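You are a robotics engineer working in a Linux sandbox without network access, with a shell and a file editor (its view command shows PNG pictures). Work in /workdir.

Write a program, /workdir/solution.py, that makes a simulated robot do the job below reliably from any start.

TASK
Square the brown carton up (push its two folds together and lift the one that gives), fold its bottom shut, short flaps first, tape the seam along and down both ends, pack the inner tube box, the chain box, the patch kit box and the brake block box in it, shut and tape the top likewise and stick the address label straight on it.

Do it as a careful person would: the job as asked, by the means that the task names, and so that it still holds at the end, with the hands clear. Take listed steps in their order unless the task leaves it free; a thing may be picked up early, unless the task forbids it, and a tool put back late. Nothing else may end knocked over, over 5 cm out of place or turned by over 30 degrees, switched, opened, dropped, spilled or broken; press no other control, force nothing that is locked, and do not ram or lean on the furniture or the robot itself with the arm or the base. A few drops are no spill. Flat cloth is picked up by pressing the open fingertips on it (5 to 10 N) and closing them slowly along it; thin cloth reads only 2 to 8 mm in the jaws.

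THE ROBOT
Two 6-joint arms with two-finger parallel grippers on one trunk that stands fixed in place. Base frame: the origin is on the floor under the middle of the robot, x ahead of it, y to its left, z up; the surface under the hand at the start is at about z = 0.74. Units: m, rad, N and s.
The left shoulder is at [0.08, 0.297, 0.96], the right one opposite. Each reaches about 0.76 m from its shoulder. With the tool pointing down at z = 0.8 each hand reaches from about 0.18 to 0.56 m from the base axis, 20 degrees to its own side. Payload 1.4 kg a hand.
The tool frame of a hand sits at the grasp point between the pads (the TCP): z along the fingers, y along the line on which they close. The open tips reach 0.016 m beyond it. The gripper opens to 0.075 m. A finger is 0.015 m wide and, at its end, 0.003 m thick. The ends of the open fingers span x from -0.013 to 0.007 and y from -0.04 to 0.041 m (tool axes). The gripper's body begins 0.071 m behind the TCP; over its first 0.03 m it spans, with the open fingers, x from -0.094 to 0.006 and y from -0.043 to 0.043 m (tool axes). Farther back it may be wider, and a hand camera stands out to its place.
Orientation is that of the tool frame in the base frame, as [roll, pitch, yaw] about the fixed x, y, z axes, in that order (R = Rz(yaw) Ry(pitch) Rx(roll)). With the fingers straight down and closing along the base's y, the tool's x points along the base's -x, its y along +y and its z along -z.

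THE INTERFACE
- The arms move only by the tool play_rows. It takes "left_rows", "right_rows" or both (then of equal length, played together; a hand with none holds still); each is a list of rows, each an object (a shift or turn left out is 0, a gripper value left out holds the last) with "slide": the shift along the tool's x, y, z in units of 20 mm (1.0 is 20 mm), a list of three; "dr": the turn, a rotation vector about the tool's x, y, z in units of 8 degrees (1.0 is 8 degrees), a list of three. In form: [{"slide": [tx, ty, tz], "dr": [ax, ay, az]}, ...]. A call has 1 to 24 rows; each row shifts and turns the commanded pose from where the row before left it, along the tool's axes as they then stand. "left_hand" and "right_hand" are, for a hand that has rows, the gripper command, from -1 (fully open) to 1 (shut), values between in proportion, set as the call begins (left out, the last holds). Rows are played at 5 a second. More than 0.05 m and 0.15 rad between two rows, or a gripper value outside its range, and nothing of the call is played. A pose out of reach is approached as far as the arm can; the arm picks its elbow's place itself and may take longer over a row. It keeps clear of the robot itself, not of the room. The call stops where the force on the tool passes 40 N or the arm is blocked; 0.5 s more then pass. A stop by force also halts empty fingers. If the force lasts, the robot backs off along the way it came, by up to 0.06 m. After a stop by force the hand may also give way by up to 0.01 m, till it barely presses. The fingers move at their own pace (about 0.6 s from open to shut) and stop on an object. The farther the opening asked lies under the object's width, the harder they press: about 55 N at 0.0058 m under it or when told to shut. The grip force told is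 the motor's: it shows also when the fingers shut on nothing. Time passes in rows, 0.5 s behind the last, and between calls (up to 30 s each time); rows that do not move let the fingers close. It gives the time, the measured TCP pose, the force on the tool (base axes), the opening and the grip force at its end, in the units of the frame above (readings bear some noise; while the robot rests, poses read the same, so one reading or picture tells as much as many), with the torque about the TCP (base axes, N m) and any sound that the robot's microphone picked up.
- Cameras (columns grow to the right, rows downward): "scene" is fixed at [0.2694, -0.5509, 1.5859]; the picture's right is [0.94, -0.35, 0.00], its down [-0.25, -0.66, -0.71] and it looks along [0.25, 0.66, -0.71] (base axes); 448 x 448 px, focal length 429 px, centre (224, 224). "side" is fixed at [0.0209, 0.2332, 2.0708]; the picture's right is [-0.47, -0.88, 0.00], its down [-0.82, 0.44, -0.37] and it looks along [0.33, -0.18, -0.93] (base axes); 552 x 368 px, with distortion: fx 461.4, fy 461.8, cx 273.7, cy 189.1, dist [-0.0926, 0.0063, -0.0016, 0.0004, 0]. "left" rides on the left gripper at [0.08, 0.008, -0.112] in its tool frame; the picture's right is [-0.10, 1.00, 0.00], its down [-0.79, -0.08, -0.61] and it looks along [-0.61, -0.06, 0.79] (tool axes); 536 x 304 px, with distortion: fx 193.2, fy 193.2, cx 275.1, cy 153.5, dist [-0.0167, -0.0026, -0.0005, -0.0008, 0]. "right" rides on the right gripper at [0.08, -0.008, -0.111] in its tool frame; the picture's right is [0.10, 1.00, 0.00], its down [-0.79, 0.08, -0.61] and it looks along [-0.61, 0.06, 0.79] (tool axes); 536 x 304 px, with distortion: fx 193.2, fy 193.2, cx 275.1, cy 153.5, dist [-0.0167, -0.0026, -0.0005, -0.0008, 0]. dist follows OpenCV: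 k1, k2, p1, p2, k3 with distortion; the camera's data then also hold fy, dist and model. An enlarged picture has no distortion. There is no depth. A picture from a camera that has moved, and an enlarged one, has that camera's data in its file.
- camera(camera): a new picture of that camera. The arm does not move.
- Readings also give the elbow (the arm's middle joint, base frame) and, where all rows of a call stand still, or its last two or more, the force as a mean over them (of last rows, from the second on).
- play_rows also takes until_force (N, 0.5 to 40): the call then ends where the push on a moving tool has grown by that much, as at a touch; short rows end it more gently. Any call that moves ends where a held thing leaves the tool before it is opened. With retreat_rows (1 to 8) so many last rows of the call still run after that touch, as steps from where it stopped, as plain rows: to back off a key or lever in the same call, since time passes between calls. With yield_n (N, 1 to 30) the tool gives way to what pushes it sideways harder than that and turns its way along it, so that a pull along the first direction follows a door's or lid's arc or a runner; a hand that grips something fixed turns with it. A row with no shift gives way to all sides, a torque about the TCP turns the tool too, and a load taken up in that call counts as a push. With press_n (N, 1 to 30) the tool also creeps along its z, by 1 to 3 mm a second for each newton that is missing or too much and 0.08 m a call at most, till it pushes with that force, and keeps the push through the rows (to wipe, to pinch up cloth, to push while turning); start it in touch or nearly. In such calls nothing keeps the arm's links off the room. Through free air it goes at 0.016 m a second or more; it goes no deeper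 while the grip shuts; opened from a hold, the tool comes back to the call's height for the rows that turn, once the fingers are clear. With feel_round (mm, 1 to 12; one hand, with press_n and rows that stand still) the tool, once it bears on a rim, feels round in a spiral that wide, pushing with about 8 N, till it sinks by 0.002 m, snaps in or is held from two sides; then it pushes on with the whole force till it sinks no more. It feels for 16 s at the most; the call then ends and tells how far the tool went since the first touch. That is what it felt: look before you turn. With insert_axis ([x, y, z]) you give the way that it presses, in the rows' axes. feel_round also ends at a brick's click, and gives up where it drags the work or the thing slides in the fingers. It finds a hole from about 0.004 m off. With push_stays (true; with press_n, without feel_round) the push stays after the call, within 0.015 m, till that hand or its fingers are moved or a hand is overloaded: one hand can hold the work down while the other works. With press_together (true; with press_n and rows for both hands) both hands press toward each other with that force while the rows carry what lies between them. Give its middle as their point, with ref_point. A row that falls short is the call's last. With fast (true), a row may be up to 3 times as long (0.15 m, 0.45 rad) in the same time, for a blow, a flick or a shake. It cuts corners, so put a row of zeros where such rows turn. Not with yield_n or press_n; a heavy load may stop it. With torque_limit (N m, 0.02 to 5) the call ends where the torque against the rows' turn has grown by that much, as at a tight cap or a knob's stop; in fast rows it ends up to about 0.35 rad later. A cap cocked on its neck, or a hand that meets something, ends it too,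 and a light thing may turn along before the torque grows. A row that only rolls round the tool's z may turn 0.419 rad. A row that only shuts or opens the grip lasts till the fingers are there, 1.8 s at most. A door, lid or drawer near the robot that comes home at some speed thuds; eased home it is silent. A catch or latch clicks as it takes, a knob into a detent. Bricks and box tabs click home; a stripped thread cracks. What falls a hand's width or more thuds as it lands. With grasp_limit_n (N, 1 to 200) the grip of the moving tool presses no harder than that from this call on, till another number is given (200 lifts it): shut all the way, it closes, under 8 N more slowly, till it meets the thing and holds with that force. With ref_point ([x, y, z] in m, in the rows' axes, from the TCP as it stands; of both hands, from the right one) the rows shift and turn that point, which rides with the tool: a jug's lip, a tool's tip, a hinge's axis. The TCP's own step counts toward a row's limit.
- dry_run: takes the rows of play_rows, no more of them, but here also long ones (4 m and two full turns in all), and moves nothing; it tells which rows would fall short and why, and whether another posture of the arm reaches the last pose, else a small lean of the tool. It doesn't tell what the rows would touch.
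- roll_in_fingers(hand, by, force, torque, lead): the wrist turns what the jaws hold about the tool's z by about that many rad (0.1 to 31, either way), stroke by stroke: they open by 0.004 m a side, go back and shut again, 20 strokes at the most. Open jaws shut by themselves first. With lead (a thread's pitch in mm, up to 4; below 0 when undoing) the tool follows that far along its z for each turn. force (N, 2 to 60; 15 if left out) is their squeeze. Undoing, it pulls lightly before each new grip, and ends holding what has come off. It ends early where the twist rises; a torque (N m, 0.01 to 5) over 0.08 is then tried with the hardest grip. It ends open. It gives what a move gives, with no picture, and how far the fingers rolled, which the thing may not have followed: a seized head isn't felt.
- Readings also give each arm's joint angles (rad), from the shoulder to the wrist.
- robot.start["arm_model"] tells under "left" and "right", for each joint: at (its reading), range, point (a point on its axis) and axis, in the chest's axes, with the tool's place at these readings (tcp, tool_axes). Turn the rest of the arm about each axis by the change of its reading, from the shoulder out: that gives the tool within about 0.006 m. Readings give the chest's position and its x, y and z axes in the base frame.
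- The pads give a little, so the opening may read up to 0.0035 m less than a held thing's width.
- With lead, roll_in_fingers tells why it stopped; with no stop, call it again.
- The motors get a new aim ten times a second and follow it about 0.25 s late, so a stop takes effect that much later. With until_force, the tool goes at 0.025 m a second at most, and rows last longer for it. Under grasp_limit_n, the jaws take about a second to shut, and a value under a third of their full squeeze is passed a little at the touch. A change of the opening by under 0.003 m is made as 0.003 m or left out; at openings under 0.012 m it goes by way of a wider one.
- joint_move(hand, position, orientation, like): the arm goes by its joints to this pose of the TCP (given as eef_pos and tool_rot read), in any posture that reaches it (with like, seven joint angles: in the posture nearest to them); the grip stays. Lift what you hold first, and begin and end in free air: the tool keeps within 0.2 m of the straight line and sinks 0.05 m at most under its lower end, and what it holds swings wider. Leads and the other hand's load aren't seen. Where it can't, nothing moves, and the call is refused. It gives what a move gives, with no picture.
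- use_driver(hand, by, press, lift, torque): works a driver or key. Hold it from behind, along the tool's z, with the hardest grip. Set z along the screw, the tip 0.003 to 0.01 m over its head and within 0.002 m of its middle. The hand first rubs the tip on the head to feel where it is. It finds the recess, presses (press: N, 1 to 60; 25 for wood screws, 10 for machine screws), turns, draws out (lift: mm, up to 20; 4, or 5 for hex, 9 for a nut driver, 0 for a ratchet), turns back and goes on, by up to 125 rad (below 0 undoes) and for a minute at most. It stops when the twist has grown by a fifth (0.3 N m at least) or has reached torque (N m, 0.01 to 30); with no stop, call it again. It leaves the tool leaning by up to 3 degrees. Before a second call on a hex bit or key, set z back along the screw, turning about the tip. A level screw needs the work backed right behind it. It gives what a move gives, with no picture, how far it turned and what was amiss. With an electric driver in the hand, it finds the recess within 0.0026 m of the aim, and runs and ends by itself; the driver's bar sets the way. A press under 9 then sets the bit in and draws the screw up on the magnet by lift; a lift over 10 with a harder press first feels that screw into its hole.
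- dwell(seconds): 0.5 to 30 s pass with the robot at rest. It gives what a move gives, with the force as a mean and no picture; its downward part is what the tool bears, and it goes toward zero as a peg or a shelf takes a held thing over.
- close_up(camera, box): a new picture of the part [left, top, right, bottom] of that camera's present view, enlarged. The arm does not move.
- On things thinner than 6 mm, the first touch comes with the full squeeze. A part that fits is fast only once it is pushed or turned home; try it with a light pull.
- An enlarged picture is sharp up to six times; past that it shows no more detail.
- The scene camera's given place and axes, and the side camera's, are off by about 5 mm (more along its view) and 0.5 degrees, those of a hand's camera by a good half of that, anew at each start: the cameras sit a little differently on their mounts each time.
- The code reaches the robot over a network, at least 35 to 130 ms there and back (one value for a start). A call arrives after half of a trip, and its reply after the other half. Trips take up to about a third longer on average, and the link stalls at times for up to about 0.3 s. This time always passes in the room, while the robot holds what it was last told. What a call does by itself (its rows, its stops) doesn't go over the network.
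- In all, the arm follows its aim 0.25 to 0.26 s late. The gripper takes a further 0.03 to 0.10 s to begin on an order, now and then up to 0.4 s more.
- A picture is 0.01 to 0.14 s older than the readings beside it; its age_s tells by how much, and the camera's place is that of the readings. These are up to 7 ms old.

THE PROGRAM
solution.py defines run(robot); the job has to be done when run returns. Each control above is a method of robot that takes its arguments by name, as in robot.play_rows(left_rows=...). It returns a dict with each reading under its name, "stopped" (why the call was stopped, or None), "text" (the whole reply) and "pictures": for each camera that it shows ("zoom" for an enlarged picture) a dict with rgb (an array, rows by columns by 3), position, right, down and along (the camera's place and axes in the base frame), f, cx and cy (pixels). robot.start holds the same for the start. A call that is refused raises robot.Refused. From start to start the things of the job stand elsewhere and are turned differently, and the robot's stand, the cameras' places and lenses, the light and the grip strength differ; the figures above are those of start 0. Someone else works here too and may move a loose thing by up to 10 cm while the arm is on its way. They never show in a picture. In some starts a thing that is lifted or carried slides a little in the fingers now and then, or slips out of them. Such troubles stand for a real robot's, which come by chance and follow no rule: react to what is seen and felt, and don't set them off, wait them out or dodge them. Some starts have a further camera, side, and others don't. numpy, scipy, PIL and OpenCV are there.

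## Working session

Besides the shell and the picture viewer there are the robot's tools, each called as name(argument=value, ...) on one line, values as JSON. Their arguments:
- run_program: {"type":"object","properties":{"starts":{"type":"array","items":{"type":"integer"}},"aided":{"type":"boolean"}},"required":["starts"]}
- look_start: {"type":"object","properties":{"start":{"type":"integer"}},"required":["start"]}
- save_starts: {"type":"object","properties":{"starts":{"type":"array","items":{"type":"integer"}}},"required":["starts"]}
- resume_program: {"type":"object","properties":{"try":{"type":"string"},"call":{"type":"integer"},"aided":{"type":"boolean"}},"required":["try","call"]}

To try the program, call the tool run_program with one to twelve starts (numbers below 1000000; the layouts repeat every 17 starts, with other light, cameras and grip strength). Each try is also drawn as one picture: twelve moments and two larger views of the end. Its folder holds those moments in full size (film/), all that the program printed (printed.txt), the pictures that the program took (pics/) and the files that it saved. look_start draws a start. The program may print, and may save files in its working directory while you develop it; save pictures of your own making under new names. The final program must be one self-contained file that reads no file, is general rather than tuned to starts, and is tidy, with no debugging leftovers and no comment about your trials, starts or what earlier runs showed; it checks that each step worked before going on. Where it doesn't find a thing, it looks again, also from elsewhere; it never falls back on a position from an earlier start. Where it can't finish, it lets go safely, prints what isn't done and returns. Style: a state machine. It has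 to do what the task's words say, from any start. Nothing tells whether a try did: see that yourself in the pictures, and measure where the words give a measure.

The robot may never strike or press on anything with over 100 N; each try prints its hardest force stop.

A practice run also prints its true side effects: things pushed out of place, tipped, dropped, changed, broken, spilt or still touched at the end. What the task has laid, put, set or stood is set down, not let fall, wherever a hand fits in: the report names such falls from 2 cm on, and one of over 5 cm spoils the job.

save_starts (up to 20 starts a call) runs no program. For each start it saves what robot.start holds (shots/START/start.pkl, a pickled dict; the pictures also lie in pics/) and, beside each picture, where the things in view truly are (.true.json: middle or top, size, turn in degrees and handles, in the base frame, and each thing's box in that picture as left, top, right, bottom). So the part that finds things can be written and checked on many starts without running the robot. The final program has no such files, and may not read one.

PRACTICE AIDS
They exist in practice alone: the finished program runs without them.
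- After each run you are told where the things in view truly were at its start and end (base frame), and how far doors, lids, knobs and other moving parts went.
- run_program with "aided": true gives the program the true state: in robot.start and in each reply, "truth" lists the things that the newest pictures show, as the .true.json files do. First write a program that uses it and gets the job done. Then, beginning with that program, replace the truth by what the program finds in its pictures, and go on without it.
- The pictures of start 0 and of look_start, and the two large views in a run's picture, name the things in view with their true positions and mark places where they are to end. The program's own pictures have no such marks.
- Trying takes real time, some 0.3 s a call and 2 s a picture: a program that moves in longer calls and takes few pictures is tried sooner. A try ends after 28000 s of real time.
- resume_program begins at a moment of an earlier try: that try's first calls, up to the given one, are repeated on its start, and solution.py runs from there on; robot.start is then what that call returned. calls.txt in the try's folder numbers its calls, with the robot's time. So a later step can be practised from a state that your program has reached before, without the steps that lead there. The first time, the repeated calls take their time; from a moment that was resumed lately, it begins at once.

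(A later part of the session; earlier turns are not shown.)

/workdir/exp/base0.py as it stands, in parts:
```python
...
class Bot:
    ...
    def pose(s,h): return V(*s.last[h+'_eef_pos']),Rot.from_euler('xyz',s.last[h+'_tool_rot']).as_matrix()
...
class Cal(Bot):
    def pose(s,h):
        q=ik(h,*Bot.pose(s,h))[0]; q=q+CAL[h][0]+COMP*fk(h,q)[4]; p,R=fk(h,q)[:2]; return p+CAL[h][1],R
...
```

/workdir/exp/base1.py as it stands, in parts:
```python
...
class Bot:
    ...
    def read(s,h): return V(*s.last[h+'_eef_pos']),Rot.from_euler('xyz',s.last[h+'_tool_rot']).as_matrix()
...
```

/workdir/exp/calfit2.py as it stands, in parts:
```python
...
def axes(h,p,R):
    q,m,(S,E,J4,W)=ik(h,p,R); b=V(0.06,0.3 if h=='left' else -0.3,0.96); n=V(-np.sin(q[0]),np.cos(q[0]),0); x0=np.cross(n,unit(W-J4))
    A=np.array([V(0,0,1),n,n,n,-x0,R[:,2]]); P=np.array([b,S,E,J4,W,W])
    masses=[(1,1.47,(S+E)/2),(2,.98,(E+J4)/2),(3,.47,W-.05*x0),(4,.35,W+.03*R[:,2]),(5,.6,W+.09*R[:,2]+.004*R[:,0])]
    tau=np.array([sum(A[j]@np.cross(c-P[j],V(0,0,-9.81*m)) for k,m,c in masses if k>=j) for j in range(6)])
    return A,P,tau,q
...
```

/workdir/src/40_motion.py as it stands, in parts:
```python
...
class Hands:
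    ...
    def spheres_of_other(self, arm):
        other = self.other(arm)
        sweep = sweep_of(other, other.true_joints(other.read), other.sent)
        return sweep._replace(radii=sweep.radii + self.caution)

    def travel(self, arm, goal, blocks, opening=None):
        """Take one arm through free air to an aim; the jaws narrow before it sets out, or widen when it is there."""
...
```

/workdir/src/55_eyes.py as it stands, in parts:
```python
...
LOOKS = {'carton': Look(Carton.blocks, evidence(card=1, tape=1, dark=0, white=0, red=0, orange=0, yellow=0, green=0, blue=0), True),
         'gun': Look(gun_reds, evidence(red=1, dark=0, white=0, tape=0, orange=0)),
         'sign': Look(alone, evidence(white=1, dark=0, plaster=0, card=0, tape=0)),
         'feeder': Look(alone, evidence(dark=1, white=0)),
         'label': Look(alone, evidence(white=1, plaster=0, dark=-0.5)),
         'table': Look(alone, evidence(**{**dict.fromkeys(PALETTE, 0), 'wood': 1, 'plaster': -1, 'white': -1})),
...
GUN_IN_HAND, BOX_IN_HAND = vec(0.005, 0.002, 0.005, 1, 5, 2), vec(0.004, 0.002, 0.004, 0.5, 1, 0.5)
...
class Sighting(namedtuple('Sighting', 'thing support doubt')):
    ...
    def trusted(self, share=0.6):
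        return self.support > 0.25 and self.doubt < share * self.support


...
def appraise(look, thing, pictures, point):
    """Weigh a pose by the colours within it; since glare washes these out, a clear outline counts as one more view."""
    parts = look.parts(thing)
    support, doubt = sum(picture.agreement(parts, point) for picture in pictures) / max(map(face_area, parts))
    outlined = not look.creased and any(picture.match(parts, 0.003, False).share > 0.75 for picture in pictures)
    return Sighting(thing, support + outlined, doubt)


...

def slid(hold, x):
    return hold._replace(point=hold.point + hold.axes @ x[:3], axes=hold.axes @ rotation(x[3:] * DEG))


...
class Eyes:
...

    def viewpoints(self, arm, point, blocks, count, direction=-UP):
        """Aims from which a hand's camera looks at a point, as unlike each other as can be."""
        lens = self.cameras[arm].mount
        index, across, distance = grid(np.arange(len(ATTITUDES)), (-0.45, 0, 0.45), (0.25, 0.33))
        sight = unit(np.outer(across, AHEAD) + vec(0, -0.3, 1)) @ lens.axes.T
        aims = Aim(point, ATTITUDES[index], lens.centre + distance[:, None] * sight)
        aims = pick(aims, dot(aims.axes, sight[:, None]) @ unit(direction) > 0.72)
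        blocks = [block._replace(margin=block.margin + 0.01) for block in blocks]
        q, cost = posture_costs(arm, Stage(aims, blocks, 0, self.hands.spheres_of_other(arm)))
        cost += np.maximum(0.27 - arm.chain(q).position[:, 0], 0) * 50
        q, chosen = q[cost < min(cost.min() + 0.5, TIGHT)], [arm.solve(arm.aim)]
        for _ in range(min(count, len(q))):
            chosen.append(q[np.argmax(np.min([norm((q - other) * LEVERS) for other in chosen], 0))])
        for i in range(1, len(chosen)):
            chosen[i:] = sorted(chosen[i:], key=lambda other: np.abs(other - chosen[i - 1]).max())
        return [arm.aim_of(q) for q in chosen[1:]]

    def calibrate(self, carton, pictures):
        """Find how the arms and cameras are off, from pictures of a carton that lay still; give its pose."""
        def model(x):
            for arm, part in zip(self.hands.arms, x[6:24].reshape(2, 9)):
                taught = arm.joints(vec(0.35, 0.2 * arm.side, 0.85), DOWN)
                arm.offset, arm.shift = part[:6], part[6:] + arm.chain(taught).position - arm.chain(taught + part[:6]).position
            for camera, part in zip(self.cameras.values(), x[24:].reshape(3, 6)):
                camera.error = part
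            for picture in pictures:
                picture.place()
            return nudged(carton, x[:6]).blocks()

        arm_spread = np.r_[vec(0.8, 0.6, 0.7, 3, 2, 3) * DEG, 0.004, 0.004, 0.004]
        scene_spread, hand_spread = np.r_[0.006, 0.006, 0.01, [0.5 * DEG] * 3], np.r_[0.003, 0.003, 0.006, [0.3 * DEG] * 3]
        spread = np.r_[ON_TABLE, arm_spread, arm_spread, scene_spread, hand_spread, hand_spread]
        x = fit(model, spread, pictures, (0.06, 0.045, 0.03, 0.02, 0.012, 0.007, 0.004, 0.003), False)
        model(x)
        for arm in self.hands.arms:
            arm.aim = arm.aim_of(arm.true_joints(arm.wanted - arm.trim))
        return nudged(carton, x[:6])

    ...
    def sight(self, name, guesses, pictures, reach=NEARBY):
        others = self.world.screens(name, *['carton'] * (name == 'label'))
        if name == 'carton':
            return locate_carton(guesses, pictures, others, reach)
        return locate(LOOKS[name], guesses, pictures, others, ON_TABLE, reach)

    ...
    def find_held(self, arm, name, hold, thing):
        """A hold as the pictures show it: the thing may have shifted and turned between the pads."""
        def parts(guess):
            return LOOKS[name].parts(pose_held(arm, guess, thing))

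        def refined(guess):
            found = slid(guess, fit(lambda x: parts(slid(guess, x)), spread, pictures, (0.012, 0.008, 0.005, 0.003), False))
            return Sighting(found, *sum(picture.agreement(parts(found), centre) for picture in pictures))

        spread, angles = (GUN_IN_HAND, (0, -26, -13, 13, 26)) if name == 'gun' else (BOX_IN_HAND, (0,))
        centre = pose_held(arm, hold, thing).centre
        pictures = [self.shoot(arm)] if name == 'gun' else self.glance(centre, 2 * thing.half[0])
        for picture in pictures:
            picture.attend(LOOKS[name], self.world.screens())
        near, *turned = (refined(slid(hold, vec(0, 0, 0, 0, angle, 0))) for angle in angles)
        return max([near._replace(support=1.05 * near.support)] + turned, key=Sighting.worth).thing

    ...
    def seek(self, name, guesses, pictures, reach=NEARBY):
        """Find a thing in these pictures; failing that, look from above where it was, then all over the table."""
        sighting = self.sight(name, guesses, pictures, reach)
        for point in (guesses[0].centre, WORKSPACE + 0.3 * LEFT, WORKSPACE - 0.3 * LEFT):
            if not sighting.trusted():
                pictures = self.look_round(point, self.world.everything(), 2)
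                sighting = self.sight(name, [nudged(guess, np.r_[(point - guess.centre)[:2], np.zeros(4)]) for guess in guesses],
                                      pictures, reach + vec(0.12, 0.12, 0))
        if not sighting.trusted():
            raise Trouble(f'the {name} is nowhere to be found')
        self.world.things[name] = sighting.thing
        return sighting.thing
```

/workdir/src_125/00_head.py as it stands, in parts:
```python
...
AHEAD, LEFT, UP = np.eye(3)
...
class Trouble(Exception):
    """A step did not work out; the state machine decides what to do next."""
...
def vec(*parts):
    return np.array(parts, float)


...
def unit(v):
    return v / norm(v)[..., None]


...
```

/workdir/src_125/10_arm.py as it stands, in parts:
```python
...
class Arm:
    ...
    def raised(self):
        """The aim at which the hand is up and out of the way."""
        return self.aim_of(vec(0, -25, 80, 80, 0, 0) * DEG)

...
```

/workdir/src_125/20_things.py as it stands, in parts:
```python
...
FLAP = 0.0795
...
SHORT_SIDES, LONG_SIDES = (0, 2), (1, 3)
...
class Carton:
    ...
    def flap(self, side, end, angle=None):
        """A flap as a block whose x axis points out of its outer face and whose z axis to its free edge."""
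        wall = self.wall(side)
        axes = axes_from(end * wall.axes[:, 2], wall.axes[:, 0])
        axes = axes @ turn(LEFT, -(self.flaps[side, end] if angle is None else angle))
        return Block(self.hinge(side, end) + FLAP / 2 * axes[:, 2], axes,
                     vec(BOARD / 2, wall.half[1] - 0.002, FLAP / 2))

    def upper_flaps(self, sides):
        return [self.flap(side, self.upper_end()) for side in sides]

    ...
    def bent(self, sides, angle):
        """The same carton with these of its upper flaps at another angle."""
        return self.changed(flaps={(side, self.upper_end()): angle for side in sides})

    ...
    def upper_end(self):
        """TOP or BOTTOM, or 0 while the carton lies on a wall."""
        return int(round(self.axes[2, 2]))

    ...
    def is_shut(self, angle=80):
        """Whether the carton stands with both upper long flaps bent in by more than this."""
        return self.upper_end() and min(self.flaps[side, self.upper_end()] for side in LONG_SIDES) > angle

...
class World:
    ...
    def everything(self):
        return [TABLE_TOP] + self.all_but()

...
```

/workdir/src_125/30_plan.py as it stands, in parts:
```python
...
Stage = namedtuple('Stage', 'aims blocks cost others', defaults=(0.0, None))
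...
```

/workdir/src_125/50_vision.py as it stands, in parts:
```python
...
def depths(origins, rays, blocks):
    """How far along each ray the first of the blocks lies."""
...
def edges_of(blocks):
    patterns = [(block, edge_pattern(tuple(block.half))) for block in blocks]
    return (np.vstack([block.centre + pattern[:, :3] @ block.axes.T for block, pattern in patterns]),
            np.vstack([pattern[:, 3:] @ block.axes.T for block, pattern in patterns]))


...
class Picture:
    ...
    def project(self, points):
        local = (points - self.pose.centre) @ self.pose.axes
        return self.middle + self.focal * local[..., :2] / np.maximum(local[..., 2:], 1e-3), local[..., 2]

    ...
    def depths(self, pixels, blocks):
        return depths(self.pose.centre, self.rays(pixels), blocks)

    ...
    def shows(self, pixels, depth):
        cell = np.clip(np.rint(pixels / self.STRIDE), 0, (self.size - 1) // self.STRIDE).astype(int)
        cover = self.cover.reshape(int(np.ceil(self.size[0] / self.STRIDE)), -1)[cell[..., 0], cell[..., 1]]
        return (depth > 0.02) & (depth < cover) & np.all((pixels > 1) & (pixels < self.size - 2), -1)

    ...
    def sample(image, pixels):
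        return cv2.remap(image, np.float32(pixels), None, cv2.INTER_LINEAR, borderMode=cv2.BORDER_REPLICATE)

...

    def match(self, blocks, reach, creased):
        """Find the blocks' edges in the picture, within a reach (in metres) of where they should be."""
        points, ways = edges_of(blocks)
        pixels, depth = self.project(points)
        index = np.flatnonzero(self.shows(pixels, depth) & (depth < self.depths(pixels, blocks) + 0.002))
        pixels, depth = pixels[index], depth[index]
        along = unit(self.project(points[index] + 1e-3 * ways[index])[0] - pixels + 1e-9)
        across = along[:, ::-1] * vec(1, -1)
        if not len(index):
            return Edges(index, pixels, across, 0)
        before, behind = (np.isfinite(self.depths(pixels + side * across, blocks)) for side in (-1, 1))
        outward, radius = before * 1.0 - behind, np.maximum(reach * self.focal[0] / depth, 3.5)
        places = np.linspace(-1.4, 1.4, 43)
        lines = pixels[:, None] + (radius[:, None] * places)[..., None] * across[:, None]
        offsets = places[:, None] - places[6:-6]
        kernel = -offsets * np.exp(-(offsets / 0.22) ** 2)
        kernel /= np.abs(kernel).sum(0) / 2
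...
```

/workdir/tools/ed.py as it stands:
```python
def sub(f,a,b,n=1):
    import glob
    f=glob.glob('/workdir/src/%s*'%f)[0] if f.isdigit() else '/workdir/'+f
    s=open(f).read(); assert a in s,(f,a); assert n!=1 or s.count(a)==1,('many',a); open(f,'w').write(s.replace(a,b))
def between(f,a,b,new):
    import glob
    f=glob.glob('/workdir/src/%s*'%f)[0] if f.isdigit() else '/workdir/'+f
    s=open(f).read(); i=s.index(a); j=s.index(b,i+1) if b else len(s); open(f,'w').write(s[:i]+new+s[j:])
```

```bash
cd /workdir; cat exp/aid.py; sed -n 70,110p exp/dev.py; ls exp tools; cat exp/replay.py
```

```text
# ---- dev: mock eyes, and logging of the real ones against the truth
import json,os,sys
HYBRID=False; RECS=[]
TRUE_NAME={'gun':'red tape gun','label':'address label','feeder':'label feeder','sign':'carton leaflet'}
def mock_eyes():
    def survey(s):
        H,W=s.hands,s.world; n=int(os.environ.get('LAY',14)); L=json.load(open('/workdir/exp/layouts.json'))[str(n%17)]; rg=s.rg=np.random.default_rng(n); T=W.things
        for a in H.arms:
            a.offset=rg.normal(0,1,6)*vec(.8,.5,.6,3,1.6,3)*DEG; q=a.joints(vec(.4,.2*a.side,.85),DOWN); a.shift=ZERO; a.shift=a.chain(q).position-a.chain(q+a.offset).position; H.restart(a)
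        x,y,u=L['carton']; c=Carton(ZERO,turn(UP,u+90)@np.array([[0,0,1.],[1,0,0],[0,1,0]]),2).resting(); s.surveyed=T['carton']=c.changed(c.centre+vec(x,y,TABLE)-flat_frame(c).centre)
        T['gun']=Block(vec(*L['gun'][:2],.769),turn(UP,L['gun'][2]),GUN_HALF)
        for n,b in zip(SLOTS,L['boxes']): T[n]=Block(vec(*b[:2],TABLE+SLOTS[n].half[2]),turn(UP,b[2]),SLOTS[n].half)
        T['label']=Block(vec(*L['label'][:2],.815),turn(UP,L['label'][2]+90),LABEL_HALF); T['feeder']=moved(Block(vec(0.026, 0, -0.039),LEVEL,FEEDER_HALF),ORIGIN,T['label'])
        W.table_edge=L['edge']; a,b,m=L['sign']; A=turn(UP,-np.arcsin((a-b)/.42)/DEG)@turn(LEFT,35)
        T['sign']=Block(vec((a+b)/2,m,TABLE)+.16*A[:,2],A,SIGN_HALF); W.walls=[Block(vec(.4,y+.61,1),LEVEL,vec(1,.1,1),.03),Block(vec(.4,y-.79,1),LEVEL,vec(1,.1,1))]
        for a in H.arms: H.travel(a,a.raised(),W.everything())
    def find(s,name,*e):
        s.world.things[name]=t=e[0] if e else s.world.things[name]; who=sys._getframe(1).f_code.co_name
        if who=='approach' and s.rg.random()<float(os.environ.get('PUSH',0)) and name not in('label','gun') and sys._getframe(2).f_code.co_name not in('pinch','tape'):
            for _ in range(50):
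                u=nudged(t,np.r_[heading(s.rg.uniform(0,360))*s.rg.uniform(.04,.1),0,0,s.rg.uniform(-30,30)])
                if s.world.has_room_for(u) if name=='carton' else u.centre[0]>s.world.table_edge+.05 and clearance(corners_of(u),0,s.world.all_but(name))>.01:
                    s.world.things[name]=t=u; log('   pushed',name,u.centre,round(bearing(u.axes[:,0])),sys._getframe(2).f_code.co_name); break
        return t
    Eyes.survey=survey; Eyes.find=find; Eyes.find_held=lambda s,arm,name,hold,thing:hold; Eyes.shoot=Eyes.close_up=lambda *a:None; Eyes.glance=lambda *a:[]
    Eyes.sight=lambda s,name,g,*a:Sighting(g[0],1*(name!='label'),0); Eyes.tape_shows=lambda *a:np.ones(len(TAPE_SPOTS),bool); Hands.listen=lambda s:'rip'
    def width(H,a):
        f=sys._getframe(1)
        while f and f.f_code.co_name not in('take_gun','pinch','take_box','let_go','hold_seam'): f=f.f_back
        n=f and f.f_code.co_name
        return {'take_gun':.022,'pinch':.0026,'hold_seam':.0026*(a.opening==0 and a.aim.point[2]<1.08)}.get(n) or (2*f.f_locals['half'][1] if n=='take_box' else .04 if len(a.cargo) else a.opening)
    Hands.width=width
def true_thing(T,name,old):
    t=_true_thing(T,name,old); return t and nudged(t,np.r_[COMMON,0,0,0]) if name!='carton' else t and t.changed(t.centre+COMMON)
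COMMON=np.zeros(3)
def _true_thing(T,name,old):
    if name=='carton': return true_carton(T,old) if any('brown carton' in k for k in T) else None
    t=T.get(TRUE_NAME.get(name,name))
    return t and old._replace(centre=vec(*t['centre']),axes=turn(UP,t['yaw']+90*(name=='label')))
def errors(name,a,b):
    "text and size of the error of a against the true b"
    per={'gun':360,'feeder':90}.get(name,180); d=(a.centre-b.centre)*1e3; u=wrap(bearing(a.axes[:,0])-bearing(b.axes[:,0]),per); txt='%+.0f %+.0f %+.0f yaw%+.1f'%(*d,u); size=norm(d)+abs(u)*1.5
    if name=='carton':
        f=[(k,a.flaps[k]-b.flaps[k]) for k in a.flaps]; txt+=' th%+.0f '%(a.corner-b.corner)+' '.join('%s%d%+.0f'%('TB'[k[1]<0],k[0],e) for k,e in f if abs(e)>2.5)
        size=max(size,2*abs(a.corner-b.corner),*[abs(e)*(.3 if b.flaps[k]>80 and k[0] in SHORT_SIDES else 1) for k,e in f])
    return txt,size
def gstr(g): return ''.join('.' if v==0 else '-' if v<TAPE_GAIN else str(min(9,int(v*10))) for v in g)
def watch_eyes():
    pinit,sight,held=Picture.__init__,Eyes.sight,Eyes.find_held
    def _pinit(s,camera,data,hands):
        pinit(s,camera,data,hands); s.raw=(camera.name,hands.robot.n,{k:v for k,v in data.items() if k!='rgb'},{k:v for k,v in hands.reply.items() if k.endswith(('eef_pos','tool_rot','gripper_width'))})
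    def record(s,kind,name,pictures,**more):
        RECS.append(plain(dict(kind=kind,name=name,n=s.hands.robot.n,pictures=[p.raw for p in pictures],world=s.world,truth=dict(s.hands.robot.now),eyes=eyes_state(s),arms=[copy(a) for a in s.hands.arms],**more)))
        with open('finds.pkl','ab') as f: pickle.dump(RECS.pop(),f)
    def _sight(s,name,guesses,pictures,*a):
        t=time.process_time(); r=sight(s,name,guesses,pictures,*a); who=[f.name for f in traceback.extract_stack()[:-1] if f.name not in('find','approach','seek')][-1]
        if name=='sign' and s.hands.robot.now: COMMON[:2]=(s.world.carton.centre-true_carton(s.hands.robot.now,s.world.carton).centre)[:2]; log('common',COMMON*1e3,'edge %.3f wall %.3f'%(s.world.table_edge,s.world.walls[1].centre[1]-.1),*[(a.offset/DEG).round(1) for a in s.hands.arms])
        record(s,'sight',name,pictures,guesses=list(guesses),args=a,who=who); true=true_thing(s.hands.robot.now,name,guesses[0]); txt,size=errors(name,r.thing,true) if true else ('',0)
        if who!='take_in' or name!='sign' and(size>8 or not r.trusted()): log('#%d %s %s'%(s.hands.robot.n,who,name),cstr(true or r.thing) if name=='carton' else '%s %.0f'%(r.thing.centre,bearing(r.thing.axes[:,0])),'| off %.0f'%(1e3*apart(guesses[0],r.thing)),'%s %.2f/%.2f %.0fs'%(''.join(p.camera.name[0] for p in pictures[:4]),*r[1:],time.process_time()-t),txt,'<<<<%.0f'%size if size>8 else '')
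        if HYBRID and true and (size>20 or not r.trusted()) and name not in('sign','label','feeder'): return Sighting(true,1,0)
        return r
    def _held(s,arm,name,hold,thing):
        shoot,cu=s.shoot,s.close_up; P=[]; s.shoot=lambda *a:P.append(shoot(*a)) or P[-1]; s.close_up=lambda *a:P.append(cu(*a)) or P[-1]
        try: new=held(s,arm,name,hold,thing)
        finally: del s.shoot,s.close_up
        record(s,'held',name,P,arm=arm.name,hold=hold,thing=thing); t=s.hands.robot.now.get(TRUE_NAME.get(name,name)); a,b=(pose_held(arm,h,thing) for h in(hold,new))
        log('#%d held %s slid %s %s'%(s.hands.robot.n,name,((new.point-hold.point)@hold.axes*1e3).round(),(rotation_vector(hold.axes.T@new.axes)/DEG).round(1)),*(['%s tilt%+.1f |'%(errors(name,p,true_thing(s.hands.robot.now,name,p))[0],np.arccos(min(1,p.axes[2,2]))/DEG-t['tilt']) for p in(a,b)] if t else []))
        return hold if HYBRID and t and norm(a.centre-t['centre'])<norm(b.centre-t['centre'])-.002 else new
    gains=Eyes.tape_gains
    def _gains(s,p):
        g=gains(s,p); log('   gains #%d'%s.hands.robot.n,p.camera.name,gstr(g)); record(s,'tape','carton',[p]); return g
    Eyes.tape_gains=_gains
    Picture.__init__=_pinit; Eyes.sight=_sight; Eyes.find_held=_held
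def eyes_state(E): return dict(cams={c.name:(c.mount,c.error,c.tint) for c in E.cameras.values()},first=E.first[None].raw,common=COMMON.copy(),surveyed=E.surveyed)
def eyes_from(d,H,W):
    COMMON[:]=d.get('common',vec(-.006,.003,0)); E=Eyes.__new__(Eyes); E.hands,E.world,E.surveyed,E.cameras=H,W,d['surveyed'],{}
    for arm in(None,)+H.arms:
        c=E.cameras[arm]=Camera.__new__(Camera); c.arm=arm; c.name=arm.name if arm else 'scene'; c.mount,c.error,c.tint=d['cams'][c.name]
    data=d['first'][2]; E.first={None:Picture(E.cameras[None],dict(data,rgb=np.zeros((round(2*data['cy']),round(2*data['cx']),3),np.uint8)),H)}
    return E


def true_roller(T,arm,hold,carton):
    "believed and true roller in the believed/true lid frame, mm"
    g=pose_held(arm,hold,ORIGIN); t=T.get('red tape gun'); c=_true_thing(T,'carton',carton); lid=carton.lid(); b=(g.centre+g.axes@ROLLER-lid.centre)@lid.axes
    if not t or not c: return b*1e3,b*np.nan
    h=g.axes@vec(-.0945,-.017,0); e0=vec(*t['centre'])-g.centre; w=np.cross(h,vec(*t['handles'][0])-t['centre'])/(h@h); r=g.axes@ROLLER
    return b*1e3,(g.centre+e0+r+np.cross(w,r)-c.lid().centre)@c.lid().axes*1e3
        x=c.__new__(c); x.__dict__.update(rich(o[2]))
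        if o[1]=='Hands': x.arms=(x.left,x.right)
        return x
    if t is dict: return {k:rich(v) for k,v in o.items()}
    if t in(list,tuple): return t(rich(v) for v in o)
    return o
def load_state(f): return rich(pickle.load(open(f,'rb')))
class Dev:
    "experiment context"
    def __init__(s,robot,state):
        d=load_state(state) if state else dict(n=0,truth={},cams=robot.start['pictures'],C=(vec(.4,-.12,.746),np.array([[0,0,1.],[1,0,0],[0,1,0]]),2*DEG)); s.robot=Spy(robot,d['n'])
        if 'H' in d: s.__dict__.update(d); s.H.robot=s.robot; s.robot.truth={**d['truth'],**s.robot.truth}
        else:
            s.H=Hands(s.robot); s.cams=d['cams']; c=d.get('C') or (vec(.4,-.12,.8),np.array([[0,0,1.],[1,0,0],[0,1,0]]),1.5); s.C=Carton(c[0],c[1],c[2]/DEG); s.robot.truth={**d['truth'],**s.robot.truth}
            CAL={'right':(vec(-.6,-.1,-.1,-1.2,2.1,-1.2)*DEG,vec(-.002,-.002,0)),'left':(vec(.6,.1,-.2,2.9,-1.3,-1.4)*DEG,vec(.014,.004,0))}
            for a in s.H.arms:
                a.offset,a.shift=CAL[a.name]; s.H.restart(a); a.sent=a.wanted=a.joints(*d['sent'][a.name]) if 'sent' in d else a.read; a.opening=s.H.width(a)
                if state and 'sent' not in d and not MOCK: s.robot.joint_move(hand=a.name,position=list(robot.start[a.name+'_eef_pos']),orientation=list(robot.start[a.name+'_tool_rot']))
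    def save(s):
        r=s.robot; s.H.robot=None; d={k:v for k,v in s.__dict__.items() if k!='robot'}; d.update(n=r.n,truth=r.truth)
        pickle.dump(plain(d),open('state%d.pkl'%r.n,'wb')); s.H.robot=r; log('saved',r.n)
    def tell(s,tag='',*arms):
        s.C=true_carton(s.robot.now,s.C); log('#%d'%s.robot.n,tag,cstr(s.C))
        for a in arms: log('      ',astr(s.H,a))
        for n,t in s.robot.now.items():
            if not any(k in n for k in('carton','box','label','gun','sheet')): log('    ',{k:v for k,v in t.items() if 'box' not in k})
        return s.C
    def zoom(s,c,X,size):
        if c not in s.cams or c in('left','right'): s.cams[c]=s.robot.camera(camera=c)['pictures'][c]
        p=s.cams[c]; d=X-p['position']; z=d@p['along']; u=vec(p['cx']+p['f']*(d@p['right'])/z,p['cy']+p['f']*(d@p['down'])/z); H,W=p['rgb'].shape[:2]
        half=min(H/2,size/2*p['f']/z); hw=half*W/H; u[0]=np.clip(u[0],hw,W-hw); u[1]=np.clip(u[1],half,H-half)
        return s.robot.close_up(camera=c,box=[int(u[0]-hw),int(u[1]-half),int(u[0]+hw),int(u[1]+half)])['pictures']['zoom']
    def look(s,X=None,size=.45):
        for c in('scene','side'): s.zoom(c,s.C.centre+.04*UP if X is None else X,size)
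    def room(s,gun=True):
        I=np.eye(3); T=s.robot.truth
        B=[Block(vec(.7,0,.64),I,vec(.5,1,.1),.003),Block(vec(-.1,0,.45),I,vec(.235,.42,.45),.015),Block(vec(.4,.57,1),I,vec(1,.1,1),.03),Block(vec(.8,-.12,.9),I,vec(.16,.22,.17),.01)]
        for n,t in T.items():
            if n.endswith(' box') or 'feeder' in n or (gun and 'gun' in n): B.append(Block(vec(*t['centre']),turn(UP,t['yaw']),vec(*t['size'])/2,.005))
        return B
def poke(n,t,roll,pit=0):
exp:
aid.py
base0.py
base1.py
calfit.py
calfit2.py
dev.py
drive.py
e1.py
e10.py
e11.py
e12.py
e13.py
e14.py
e15.py
e16.py
e17.py
e18.py
e19.py
e2.py
e20.py
e21.py
e22.py
e23.py
e24.py
e25.py
e26.py
e27.py
e28.py
e29.py
e3.py
e30.py
e31.py
e32.py
e33.py
e34.py
e35.py
e36.py
e37.py
e38.py
e39.py
e4.py
e40.py
e41.py
e5.py
e50.py
e51.py
e52.py
e53.py
e6.py
e7.py
e8.py
e9.py
ev.py
gunrect.py
lab.py
lay.py
layouts.json
lib1.py
lib2.py
lid.py
map.py
outl.py
rec.py
reloc.py
replay.py
see.py
seeheld.py
sv.py
sweep.py
v1.py
v2.py
why.py
x_short.py
x_tape.py
x_trace.py

tools:
drift.py
ed.py
ends.py
f.sh
faults.sh
job.sh
last.sh
mk.sh
mock.py
mockall.sh
mont.py
pics.py
reloc.sh
res.sh
sum.py
sync.py
import sys,time,pickle,glob,json,os
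exec(''.join(open(f).read() for f in sorted(glob.glob('/workdir/src/*.py'))+['/workdir/exp/dev.py']))
def draw(p,blocks,reach=None,creased=True,rgb=None,k=1):
    im=np.uint8(np.dstack([np.clip(p.image*60+128,0,255)]*3)) if rgb is None else rgb[...,::-1].copy(); im=cv2.resize(im,None,fx=k,fy=k)
    pts=edges_of(blocks)[0]; u,d=p.project(pts); ok=p.shows(u,d)&(d<p.depths(u,blocks)+.002)
    cv=cv2.resize(np.uint8(p.arms.reshape(int(np.ceil(p.size[0]/4)),-1).T<2),im.shape[1::-1],interpolation=0); im[...,0]=np.where(cv,150,im[...,0])
    for a in u[ok]: cv2.circle(im,tuple(np.int32((a+.5)*k)),1,(0,0,255),-1)
    if reach:
        for a in p.match(blocks,reach,creased).pixels: cv2.circle(im,tuple(np.int32((a+.5)*k)),0,(0,255,0),-1)
    return im
def show(ims,cols,scale=1):
    h,w=max(i.shape[0] for i in ims),max(i.shape[1] for i in ims); M=np.zeros((h*-(-len(ims)//cols),w*cols,3),np.uint8)
    for j,i in enumerate(ims): M[j//cols*h:j//cols*h+i.shape[0],j%cols*w:j%cols*w+i.shape[1]]=i
    cv2.imwrite('/workdir/view/a.png',cv2.resize(M,None,fx=scale,fy=scale,interpolation=cv2.INTER_AREA))
class Rb: pass
def load_survey(path):
    R,T,T0=pickle.load(open(path,'rb')); r=Rb(); r.start={**R[0][2],'pictures':{n:d for n,d,_ in R[:3]}}; H=Hands(r); W=World(); E=Eyes(H,W); cams={c.name:c for c in E.cameras.values()}; P=[]
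    for n,d,rep in R: H.note(rep); P.append(Picture(cams[n],d,H)); P[-1].rgb=cv2.undistort(d['rgb'],np.r_[np.c_[np.diag(P[-1].focal),P[-1].middle],[UP]],np.array(d.get('dist',np.zeros(5))))
    E.learn_tints(P); return E,P,T
exec(open('/workdir/exp/aid.py').read())
def records(run):
    run=glob.glob('/workdir/runs/%s*'%run)[0]; out=[]
    with open(run+'/finds.pkl','rb') as f:
        while f.peek(1): out.append(dict(pickle.load(f),run=run))
    return out
@lru_cache(None)
def pic_files(run):
    F=sorted((f for f in glob.glob(run+'/kept/*.png') if '/000_' not in f),key=lambda f:int(os.path.basename(f).split('_')[0])); N=[int(l.split()[0]) for l in open(run+'/calls.txt') if 'camera' in l or 'close_up' in l]
    for l in open(run+'/log.txt'):
        if ' refused ' in l: k=int(l.split()[0][1:]); N=[n+(n>=k) for n in N]
    return dict(zip(N[::-1],F[::-1]))
def scene_of(rec):
    r=rich(rec); H=Hands.__new__(Hands); H.left,H.right=H.arms=tuple(r['arms']); now=[a.read for a in H.arms]; H.sounds=''; H.note(dict(r['pictures'][0][3],text='')); E=eyes_from(r['eyes'],H,r['world']); cams={c.name:c for c in E.cameras.values()}; P=[]
    for name,n,d,rep in r['pictures']:
        H.note(dict(rep,text='')); f=pic_files(r['run'])[n] if n else r['run']+'/kept/000_%s.png'%name; rgb=cv2.imread(f)[...,::-1]; p=Picture(cams[name],dict(d,rgb=rgb),H)
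        p.rgb=cv2.undistort(rgb,np.r_[np.c_[np.diag(p.focal),p.middle],[UP]],np.array(d.get('dist',np.zeros(5)))); P.append(p)
    for a,q in zip(H.arms,now): a.read=q
    return r,E,P
PAINT=np.uint8([(90,150,200),(60,80,100),(170,170,170),(255,255,255),(0,0,0),(255,80,0),(0,200,0),(0,255,255),(0,0,255),(200,0,200),(0,128,255)])
def crop(p,im,X,rad,n=170):
    u,d=p.project(X); h=rad*p.focal[0]/d; k=n/2/h; return cv2.warpAffine(im,np.array([[k,0,n/2-k*u[0]],[0,k,n/2-k*u[1]]]),(n,n),flags=cv2.INTER_LINEAR),lambda q:(q-u)*k+n/2
def detail(p,X,rad,models,n=170):
    a,f=crop(p,p.rgb[...,::-1].copy(),X,rad,n); b,_=crop(p,PAINT[p.shares.argmax(0)],X,rad,n)
    for B,c in zip(models,((0,0,255),(0,255,0))):
        u,d=p.project(edges_of(B)[0])
        for q in f(u[p.shows(u,d)&(d<p.depths(u,B)+.002)]): cv2.circle(a,tuple(np.int32(q+.5)),int(n>250),c,-1)
    return a,b
```

```bash
cd /workdir; grep -n "def tape_along" -B22 -A40 src/35_holds.py; grep -n "def sprung_back" -A8 src/*.py; sed -n 1,62p exp/dev.py; cat tools/mock.py
```

```text
313-    """A hold on the gun's handle, in the gun's frame; flipped, the hand camera looks over the roll."""
314-    along = -0.06 if flipped else 0.001 * lean - 0.082
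315-    return Aim(vec(along, HANDLE[1], -0.002), turn(LEFT, -lean) @ DOWN @ turn(UP, 180 * flipped))
316-
317-
318-def roller_aim(hold, lid, along, height, slope, ahead=0.0, up=0.0):
319-    """The gun's roller at a place in the seam's plane, with the gun sloping down to it from its handle."""
320-    axes = axes_from(LEFT, -vec(np.cos(slope * DEG), 0, np.sin(slope * DEG))) @ hold.axes
321-    return placed(Aim(vec(along, 0, height), axes, (ROLLER - hold.point) @ hold.axes, vec(ahead, 0, up)), lid)
322-
323-
324-# Places of the roller, as (along the seam, over the lid, slope of the gun, push along the seam, push upward).
325-WALL_RUN, WALL_DEPTH = LENGTH / 2 + BOARD + ROLLER_RADIUS, 0.045
326-FAR_DEPTH = 0.06    # the tape ends up to two centimetres behind the roller
327-TAPE_BEFORE = (-WALL_RUN - 0.02, -WALL_DEPTH, 79, 0, 0)
328-TAPE_UP = [(-WALL_RUN, -WALL_DEPTH, 79, 0, 0), (-WALL_RUN, -WALL_DEPTH, 79, 4, 0), (-WALL_RUN, -0.02, 79, 4, 0)]
329-TAPE_CLIMB = [(-WALL_RUN + 0.8 * rise, rise - 0.003, 79, 2.5, 0) for rise in np.arange(0, 0.035, 0.006)]
330-TAPE_OVER = [(-0.108, ROLLER_RADIUS, 79, 1.5, -4), (-0.015, ROLLER_RADIUS, 92, 1, -4.5)]
331-TAPE_BACK = [(-0.015, 0.035, 92, 0, 0), (-WALL_RUN - 0.02, 0.035, 79, 0, 0)]
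332-TAPE_OFF = [(WALL_RUN + 0.012, -0.05, 42, 0, 0), (WALL_RUN + 0.045, -0.02, 56, 0, 0), (WALL_RUN + 0.05, 0.045, 60, 0, 0)]
333-
334-
335:def tape_along(slope):
336-    return [(0.03, ROLLER_RADIUS, 70, 1, -4.5), (0.06, ROLLER_RADIUS, 45, 1, -4.5), (0.085, ROLLER_RADIUS, slope, 0.5, -4)]
337-
338-
339-def tape_to_edge(slope):
340-    return [(along, ROLLER_RADIUS, slope, 0.5, -4) for along in (0.062, 0.108)]
341-
342-
343-def tape_round(slope, beyond=0.008):
344-    return [(0.122, 0.0085, slope, 0, -1), (WALL_RUN + beyond, 0.003, slope, 0, 0), (WALL_RUN + beyond, -0.015, slope, 0, 0)]
345-
346-
347-def tape_down(slope):
348-    return [(WALL_RUN, -0.015, slope, -4, 0), (WALL_RUN, -FAR_DEPTH, slope + 6, -4, -0.5),
349-            (WALL_RUN, -FAR_DEPTH, slope + 6, 0, 0)]
350-
351-
352-def tape_braced(slope):
353-    """The places that the roller goes through while the left hand braces the carton."""
354-    return tape_to_edge(slope) + tape_round(slope) + tape_down(slope)
355-
356-
357-def with_gun(arm, hold):
358-    loaded = copy(arm)
359-    loaded.load(hold, GUN_SPHERES, GUN_WEIGHT, ROLL)
360-    loaded.opening = 0.02
361-    return loaded
362-
363-
364-def taping_plan(world, left, right, lid, holds):
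365-    """A hold on the gun and its slope at the far wall, low enough for the left arm to reach over it."""
366-    options, blocks = [], world.around()
367-    for hold in holds:
368-        loaded = with_gun(right, hold)
369-        start = way_cost(loaded, [roller_aim(hold, lid, *place) for place in [TAPE_BEFORE] + TAPE_UP + TAPE_CLIMB[:4] + TAPE_OVER], blocks)
370-        for slope in range(-10, 36, 5) if start < UNFIT else (20,):
371-            way = [roller_aim(hold, lid, *place) for place in tape_along(slope) + tape_braced(slope) + TAPE_OFF]
372-            options.append(((hold, slope, swept(loaded, way[3:-3])), start + way_cost(loaded, way, blocks) + 0.02 * abs(slope)))
373-    return search(options, lambda option: (option[:2], brace_plan(world, left, lid, option[2])[1]), 2.5)
374-
375-
src/35_holds.py:37:def sprung_back(carton):
src/35_holds.py-38-    """The carton as it is likely to be once nothing holds it."""
src/35_holds.py-39-    if not carton.upper_end():
src/35_holds.py-40-        return opened(carton, max(2, carton.corner - 60))
src/35_holds.py-41-    end = carton.upper_end()
src/35_holds.py-42-    free = LONG_SIDES if max(carton.flaps[side, end] for side in LONG_SIDES) > 60 else range(4)
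src/35_holds.py-43-    return carton.changed(flaps={(side, end): SET * carton.flaps[side, end] for side in free})
src/35_holds.py-44-
src/35_holds.py-45-
# ---- dev helpers
from scipy.optimize import least_squares
import pickle, builtins, traceback, time
np.set_printoptions(precision=3, suppress=True, linewidth=170)
def log(*a,**k):
    with open('log.txt','a') as f: builtins.print(*a,file=f,**k)
class Spy:
    def __init__(s,robot,n=0):
        s.r=robot; s.start=robot.start; s.Refused=robot.Refused; s.n=n; s.truth={}; s.now={}; s.see(robot.start)
    def see(s,r):
        if r.get('truth'): s.now={**({} if 'left_eef_pos' in r else s.now),**{t['name']:t for t in r['truth']}}; s.truth.update(s.now)
    def __getattr__(s,name):
        def f(**k):
            s.n+=1
            try: r=getattr(s.r,name)(**k)
            except s.Refused as e: s.n-=1; log('   #%d REFUSED'%s.n,e,[f.name for f in traceback.extract_stack()[-6:-1]],k); raise
            s.see(r)
            known=('time_s','left_','right_','chest','left joints','right joints','stops so far','hardest press','stopped')
            ex=[l for l in r['text'].split('\n') if l and not l.startswith(known) and 'times; it has' not in l and l!='taken']
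            if (ex or r['stopped']) and name!='dry_run': log('   #%d'%s.n,r['stopped'],ex)
            return r
        return f
NAMES=('left','back','right','front')
def true_carton(T,C):
    th=C.corner; fl={}
    for n in('left','right'):
        if 'brown carton %s wall'%n in T: th=T['brown carton %s wall'%n]['now']
    if 'brown carton back wall' in T: th=180-T['brown carton back wall']['now']
    for i,n in enumerate(NAMES):
        for e,en in((TOP,'top'),(BOTTOM,'bottom')):
            t=T.get('brown carton %s %s flap'%(n,en))
            if t: fl[i,e]=t['now']
    mk=lambda x:C.changed(x[:3],rotation(x[3:])@C.axes,th,fl)
    def res(x):
        c=mk(x); o=[]
        for i,n in enumerate(NAMES):
            t=T.get('brown carton'+('' if n=='front' else ' %s wall'%n))
            if t: o+=list(c.wall(i).centre-t['centre'])
            for e,en in((TOP,'top'),(BOTTOM,'bottom')):
                t=T.get('brown carton %s %s flap'%(n,en))
                if t: o+=list(c.hinge(i,e)-t['pivot'])
        return np.r_[o,1e-4*x[3:],1e-4*(x[:3]-C.centre)]
    best=None
    for x0 in(ZERO,vec(0,1.5,0),vec(0,-1.5,0),vec(3,0,0),vec(0,0,3)):
        r=least_squares(res,np.r_[C.centre,x0])
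        if best is None or r.cost<best.cost: best=r
        if r.cost<1e-4: break
    return mk(best.x)
def cstr(C): return '%.3f %.3f %.3f u%.0f z%.2f th%.0f '%(*C.centre,C.course(),C.axes[2,2],C.corner)+' '.join('%s%d=%.0f'%('TB'[e<0],i,a) for (i,e),a in C.flaps.items() if abs(a)>2)
def astr(H,arm):
    m=arm.measured(arm.aim.at)
    return '%s %s err %s dq %s F %s w %.4f'%(arm.name[0],m.point,np.round((m.point-arm.aim.point)*1e3).astype(int),((arm.sent-arm.read)/DEG).round(1),arm.push(arm.aim.at).round(1),H.width(arm))
MOCK=False
class Unp(pickle.Unpickler):
    def find_class(s,m,n):
        return globals()[n] if n in globals() and not m.startswith(('numpy','scipy','builtins','collections')) else super().find_class(m,n)
def plain(o):
    "strip our classes, so that pickle need not import this module"
    t=type(o)
    if t.__name__ in globals() and globals()[t.__name__] is t and t.__module__==plain.__module__:
        return ('#',t.__name__,plain(tuple(o)) if isinstance(o,tuple) else plain(o.__dict__))
    if t is dict: return {k:plain(v) for k,v in o.items()}
"runs solution.py against an ideal robot without physics: tools/mock.py state.pkl|start"
import sys,os,pickle,time; sys.path.insert(0,'/workdir')
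import solution as S
from solution import *
import __main__
arg=sys.argv[1]
if arg.isdigit(): st=pickle.load(open('/workdir/shots/%s/start.pkl'%arg,'rb'))
else:
    d=load_state(os.path.abspath(arg)); st=d['last'] if 'last' in d else d['H'].reply
os.chdir('/tmp'); open('log.txt','w')
RG=np.random.default_rng(int(os.environ.get('LAY',0)))
class R:
    class Refused(Exception): pass
    def __init__(s):
        s.start=s.last=dict(st); s.rows=0; s.calls=0
        s.pose={h:(np.array(st[h+'_eef_pos']),Rotation.from_euler('xyz',st[h+'_tool_rot']).as_matrix()) for h in('left','right')}
        if not arg.isdigit():
            if 'sent' in d: s.pose=dict(d['sent'])
            else: s.pose={a.name:a.chain(a.sent)[:2] for a in d['H'].arms}
    def play_rows(s,**k):
        r=dict(s.last); r['stopped']=None; r['text']=''; s.calls+=1; s.rows+=max(len(k.get(h+'_rows',[])) for h in s.pose)
        cut=None
        for h in s.pose:
            for w in k.get(h+'_rows',[]):
                if norm(vec(*w['slide']))*.02>.05 or norm(vec(*w['dr']))*8*DEG>.15: raise s.Refused('row too long')
        if RG.random()<float(os.environ.get('FAULT',0)) and s.calls>8: cut=RG.integers(0,max(len(k.get(h+'_rows',[])) for h in s.pose)+1); r['stopped']='injected'
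        for h in s.pose:
            p,A=s.pose[h]
            for w in k.get(h+'_rows',[])[:cut]:
                assert norm(vec(*w['slide']))*.02<=.05 and norm(vec(*w['dr']))*8*DEG<=.15,w
                p=p+A@vec(*w['slide'])*.02; A=A@rotation(vec(*w['dr'])*8*DEG)
            s.pose[h]=p,A; r[h+'_eef_pos']=p; r[h+'_tool_rot']=Rotation.from_matrix(A).as_euler('xyz')
            if h+'_hand' in k: r[h+'_gripper_width']=(1-k[h+'_hand'])/2*.075
        s.last=r; return r
    def dwell(s,**k): return s.last
    camera=joint_move=dwell
    def close_up(s,**k): return {**s.last,"pictures":{"zoom":st["pictures"]["scene"]}}
for n in('look','zoom','save'): setattr(Dev,n,lambda *a,**k:None)
S.TRIES*=1+9*('FAULT' in os.environ); S.log=print; S.MOCK=True
r=R(); t=time.time(); run(r); print('mock ok: %d calls %d rows ~%.0f s, cpu %.1f'%(r.calls,r.rows,r.rows*.2+r.calls*.7,time.time()-t))
```

```bash
cd /workdir/tools; python3 - <<'EOF'
from ed import *
sub('55','''    def viewpoints(self, arm, point, blocks, count, direction=-UP):''','''    def viewpoints(self, arm, point, blocks, count, direction=-UP, others=None):''')
sub('55','''Stage(aims, blocks, 0, self.hands.spheres_of_other(arm)))
        cost +=''','''Stage(aims, blocks, 0, others or self.hands.spheres_of_other(arm)))
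        cost +=''')
sub('55','''    def calibrate(self, carton, pictures):''','''    def watch(self, arm, point, direction, others):
        """Take a hand to where its camera has a point in view, clear of what the other arm is about to sweep."""
        blocks = self.world.everything()
        aims = self.viewpoints(arm, point, blocks, 4, direction, others) + [arm.raised()]
        self.hands.travel(arm, aims[0], blocks)

    def calibrate(self, carton, pictures):''')
sub('50','''    def match(self, blocks, reach, creased):
        """Find the blocks' edges in the picture, within a reach (in metres) of where they should be."""
        points, ways = edges_of(blocks)
        pixels, depth = self.project(points)
        index = np.flatnonzero(self.shows(pixels, depth) & (depth < self.depths(pixels, blocks) + 0.002))
        pixels, depth = pixels[index], depth[index]
        along = unit(self.project(points[index] + 1e-3 * ways[index])[0] - pixels + 1e-9)
        across = along[:, ::-1] * vec(1, -1)
        if not len(index):''','''    def edges_in_view(self, points, ways, blocks):
        """Which of the blocks' edge points show, their pixels and depths, and the directions along and across them."""
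        pixels, depth = self.project(points)
        index = np.flatnonzero(self.shows(pixels, depth) & (depth < self.depths(pixels, blocks) + 0.002))
        along = unit(self.project(points[index] + 1e-3 * ways[index])[0] - pixels[index] + 1e-9)
        return index, pixels[index], depth[index], along, along[:, ::-1] * vec(1, -1)

    def sharpness(self, flap, blocks):
        """By how much the lightness steps more at the free edges of a flap than it would by chance."""
        points, ways = edges_of([flap])
        free = (points - flap.centre) @ flap.axes[:, 2] > -FLAP / 4
        index, pixels, depth, along, across = self.edges_in_view(points[free], ways[free], blocks)
        if not len(index):
            return 0
        places = np.outer(np.maximum(0.005 * self.focal[0] / depth, 3.5), np.linspace(-1, 1, 7))
        lines = pixels[:, None] + places[..., None] * across[:, None]
        light = np.mean([self.sample(self.colours[..., 2], lines + side * along[:, None]) for side in np.linspace(-3, 3, 5)], 0)
        return np.sum(np.tanh(np.abs(light[:, 2:] - light[:, :-2]).max(1) / 0.25) - 0.45)

    def match(self, blocks, reach, creased):
        """Find the blocks' edges in the picture, within a reach (in metres) of where they should be."""
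        index, pixels, depth, along, across = self.edges_in_view(*edges_of(blocks), blocks)
        if not len(index):''')
sub('55','''def slid(hold, x):''','''def with_flaps_found(carton, pictures):
    """The standing carton with each upper flap that shows at the angle which the pictures favour, whatever was expected."""
    def merit(bent):
        seen, (flap,) = appraise(LOOKS['carton'], bent, pictures, carton.centre), bent.upper_flaps([side])
        return 60 * (seen.support - seen.doubt) + sum(picture.sharpness(flap, bent.blocks()) for picture in pictures)

    for side in LONG_SIDES + SHORT_SIDES:
        if side in LONG_SIDES or not carton.is_shut(45):
            carton = max((carton.bent([side], angle) for angle in range(-10, 91, 5)), key=merit)
    return carton


def slid(hold, x):''')
sub('55','''        if not sighting.trusted():
            raise Trouble(f'the {name} is nowhere to be found')
''','''        if name == 'carton' and sighting.thing.upper_end() and not sighting.thing.is_shut():
            sighting = self.sight(name, [with_flaps_found(sighting.thing, pictures)], pictures)
        if not sighting.trusted():
            raise Trouble(f'the {name} is nowhere to be found')
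''')
sub('55','(GUN_IN_HAND, (0, -26, -13, 13, 26))','(GUN_IN_HAND, sorted(range(-52, 53, 13), key=abs))')
EOF
cd ..; sed -i 's/H.restart(a)/H.restart(a,a.read)/' exp/aid.py exp/dev.py
python3 - <<'EOF'
s=open('/workdir/tools/mock.py').read()
s=s.replace("    camera=joint_move=dwell\n","""    camera=dwell
    def joint_move(s,hand,position,orientation,like=None):
        r=dict(s.last,stopped=None,text=''); s.pose[hand]=np.array(position),Rotation.from_euler('xyz',orientation).as_matrix(); r[hand+'_eef_pos']=position; r[hand+'_tool_rot']=orientation; s.last=r; s.calls+=1; return r
""")
open('/workdir/tools/mock.py','w').write(s)
EOF
cat exp/ev.py; grep -n "tape_far_end" runs/125_start138/log.txt | head -8 | cut -c1-220
```

```text
"re-run recorded sightings: ev.py run [name] [from-to]"
exec(open('/workdir/exp/replay.py').read())
lo,hi=map(int,(sys.argv[3] if len(sys.argv)>3 else '0-9999').split('-'))
for rec in records(sys.argv[1]):
    if rec['kind']!='sight' or rec['who']=='take_in' or len(sys.argv)>2 and sys.argv[2] not in rec['name'] or not lo<=rec['n']<=hi: continue
    r,E,P=scene_of(rec); s=E.sight(r['name'],r['guesses'],P,*r['args']); t=true_thing(r['truth'],r['name'],r['guesses'][0]); txt,size=errors(r['name'],s.thing,t) if t else ('',0)
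    if size>float(os.environ.get('MIN',-1)) or not s.trusted(): print(r['n'],r['who'],r['name'],'%.2f/%.2f'%s[1:],txt,'<<<' if size>8 else '')
51:=== #305 tape_far_end t=526 cpu=91 
57:#319 tape_far_end carton 0.392 -0.103 0.871 u89 z-1.00 th88 B0=90 T1=2 B1=90 B2=90 B3=90 | off 7 sl 3.63/0.01 0s -0 +1 -1 yaw-0.5 th+0  
90:=== #419 tape_far_end t=758 cpu=107 
96:#432 tape_far_end carton 0.392 -0.103 0.871 u89 z-1.00 th88 B0=90 T1=2 B1=90 B2=90 B3=90 | off 4 sl 4.05/0.02 0s +0 +1 -1 yaw-0.2 th+0  
187:=== #896 tape_far_end t=1504 cpu=179 
189:PRINT tape_far_end: the carton is not to be seen
190:TROUBLE the carton is not to be seen #899 ['tape_far_end:2586', 'confirm:1933', 'find:1927']
222:=== #1007 tape_far_end t=1733 cpu=197 
```

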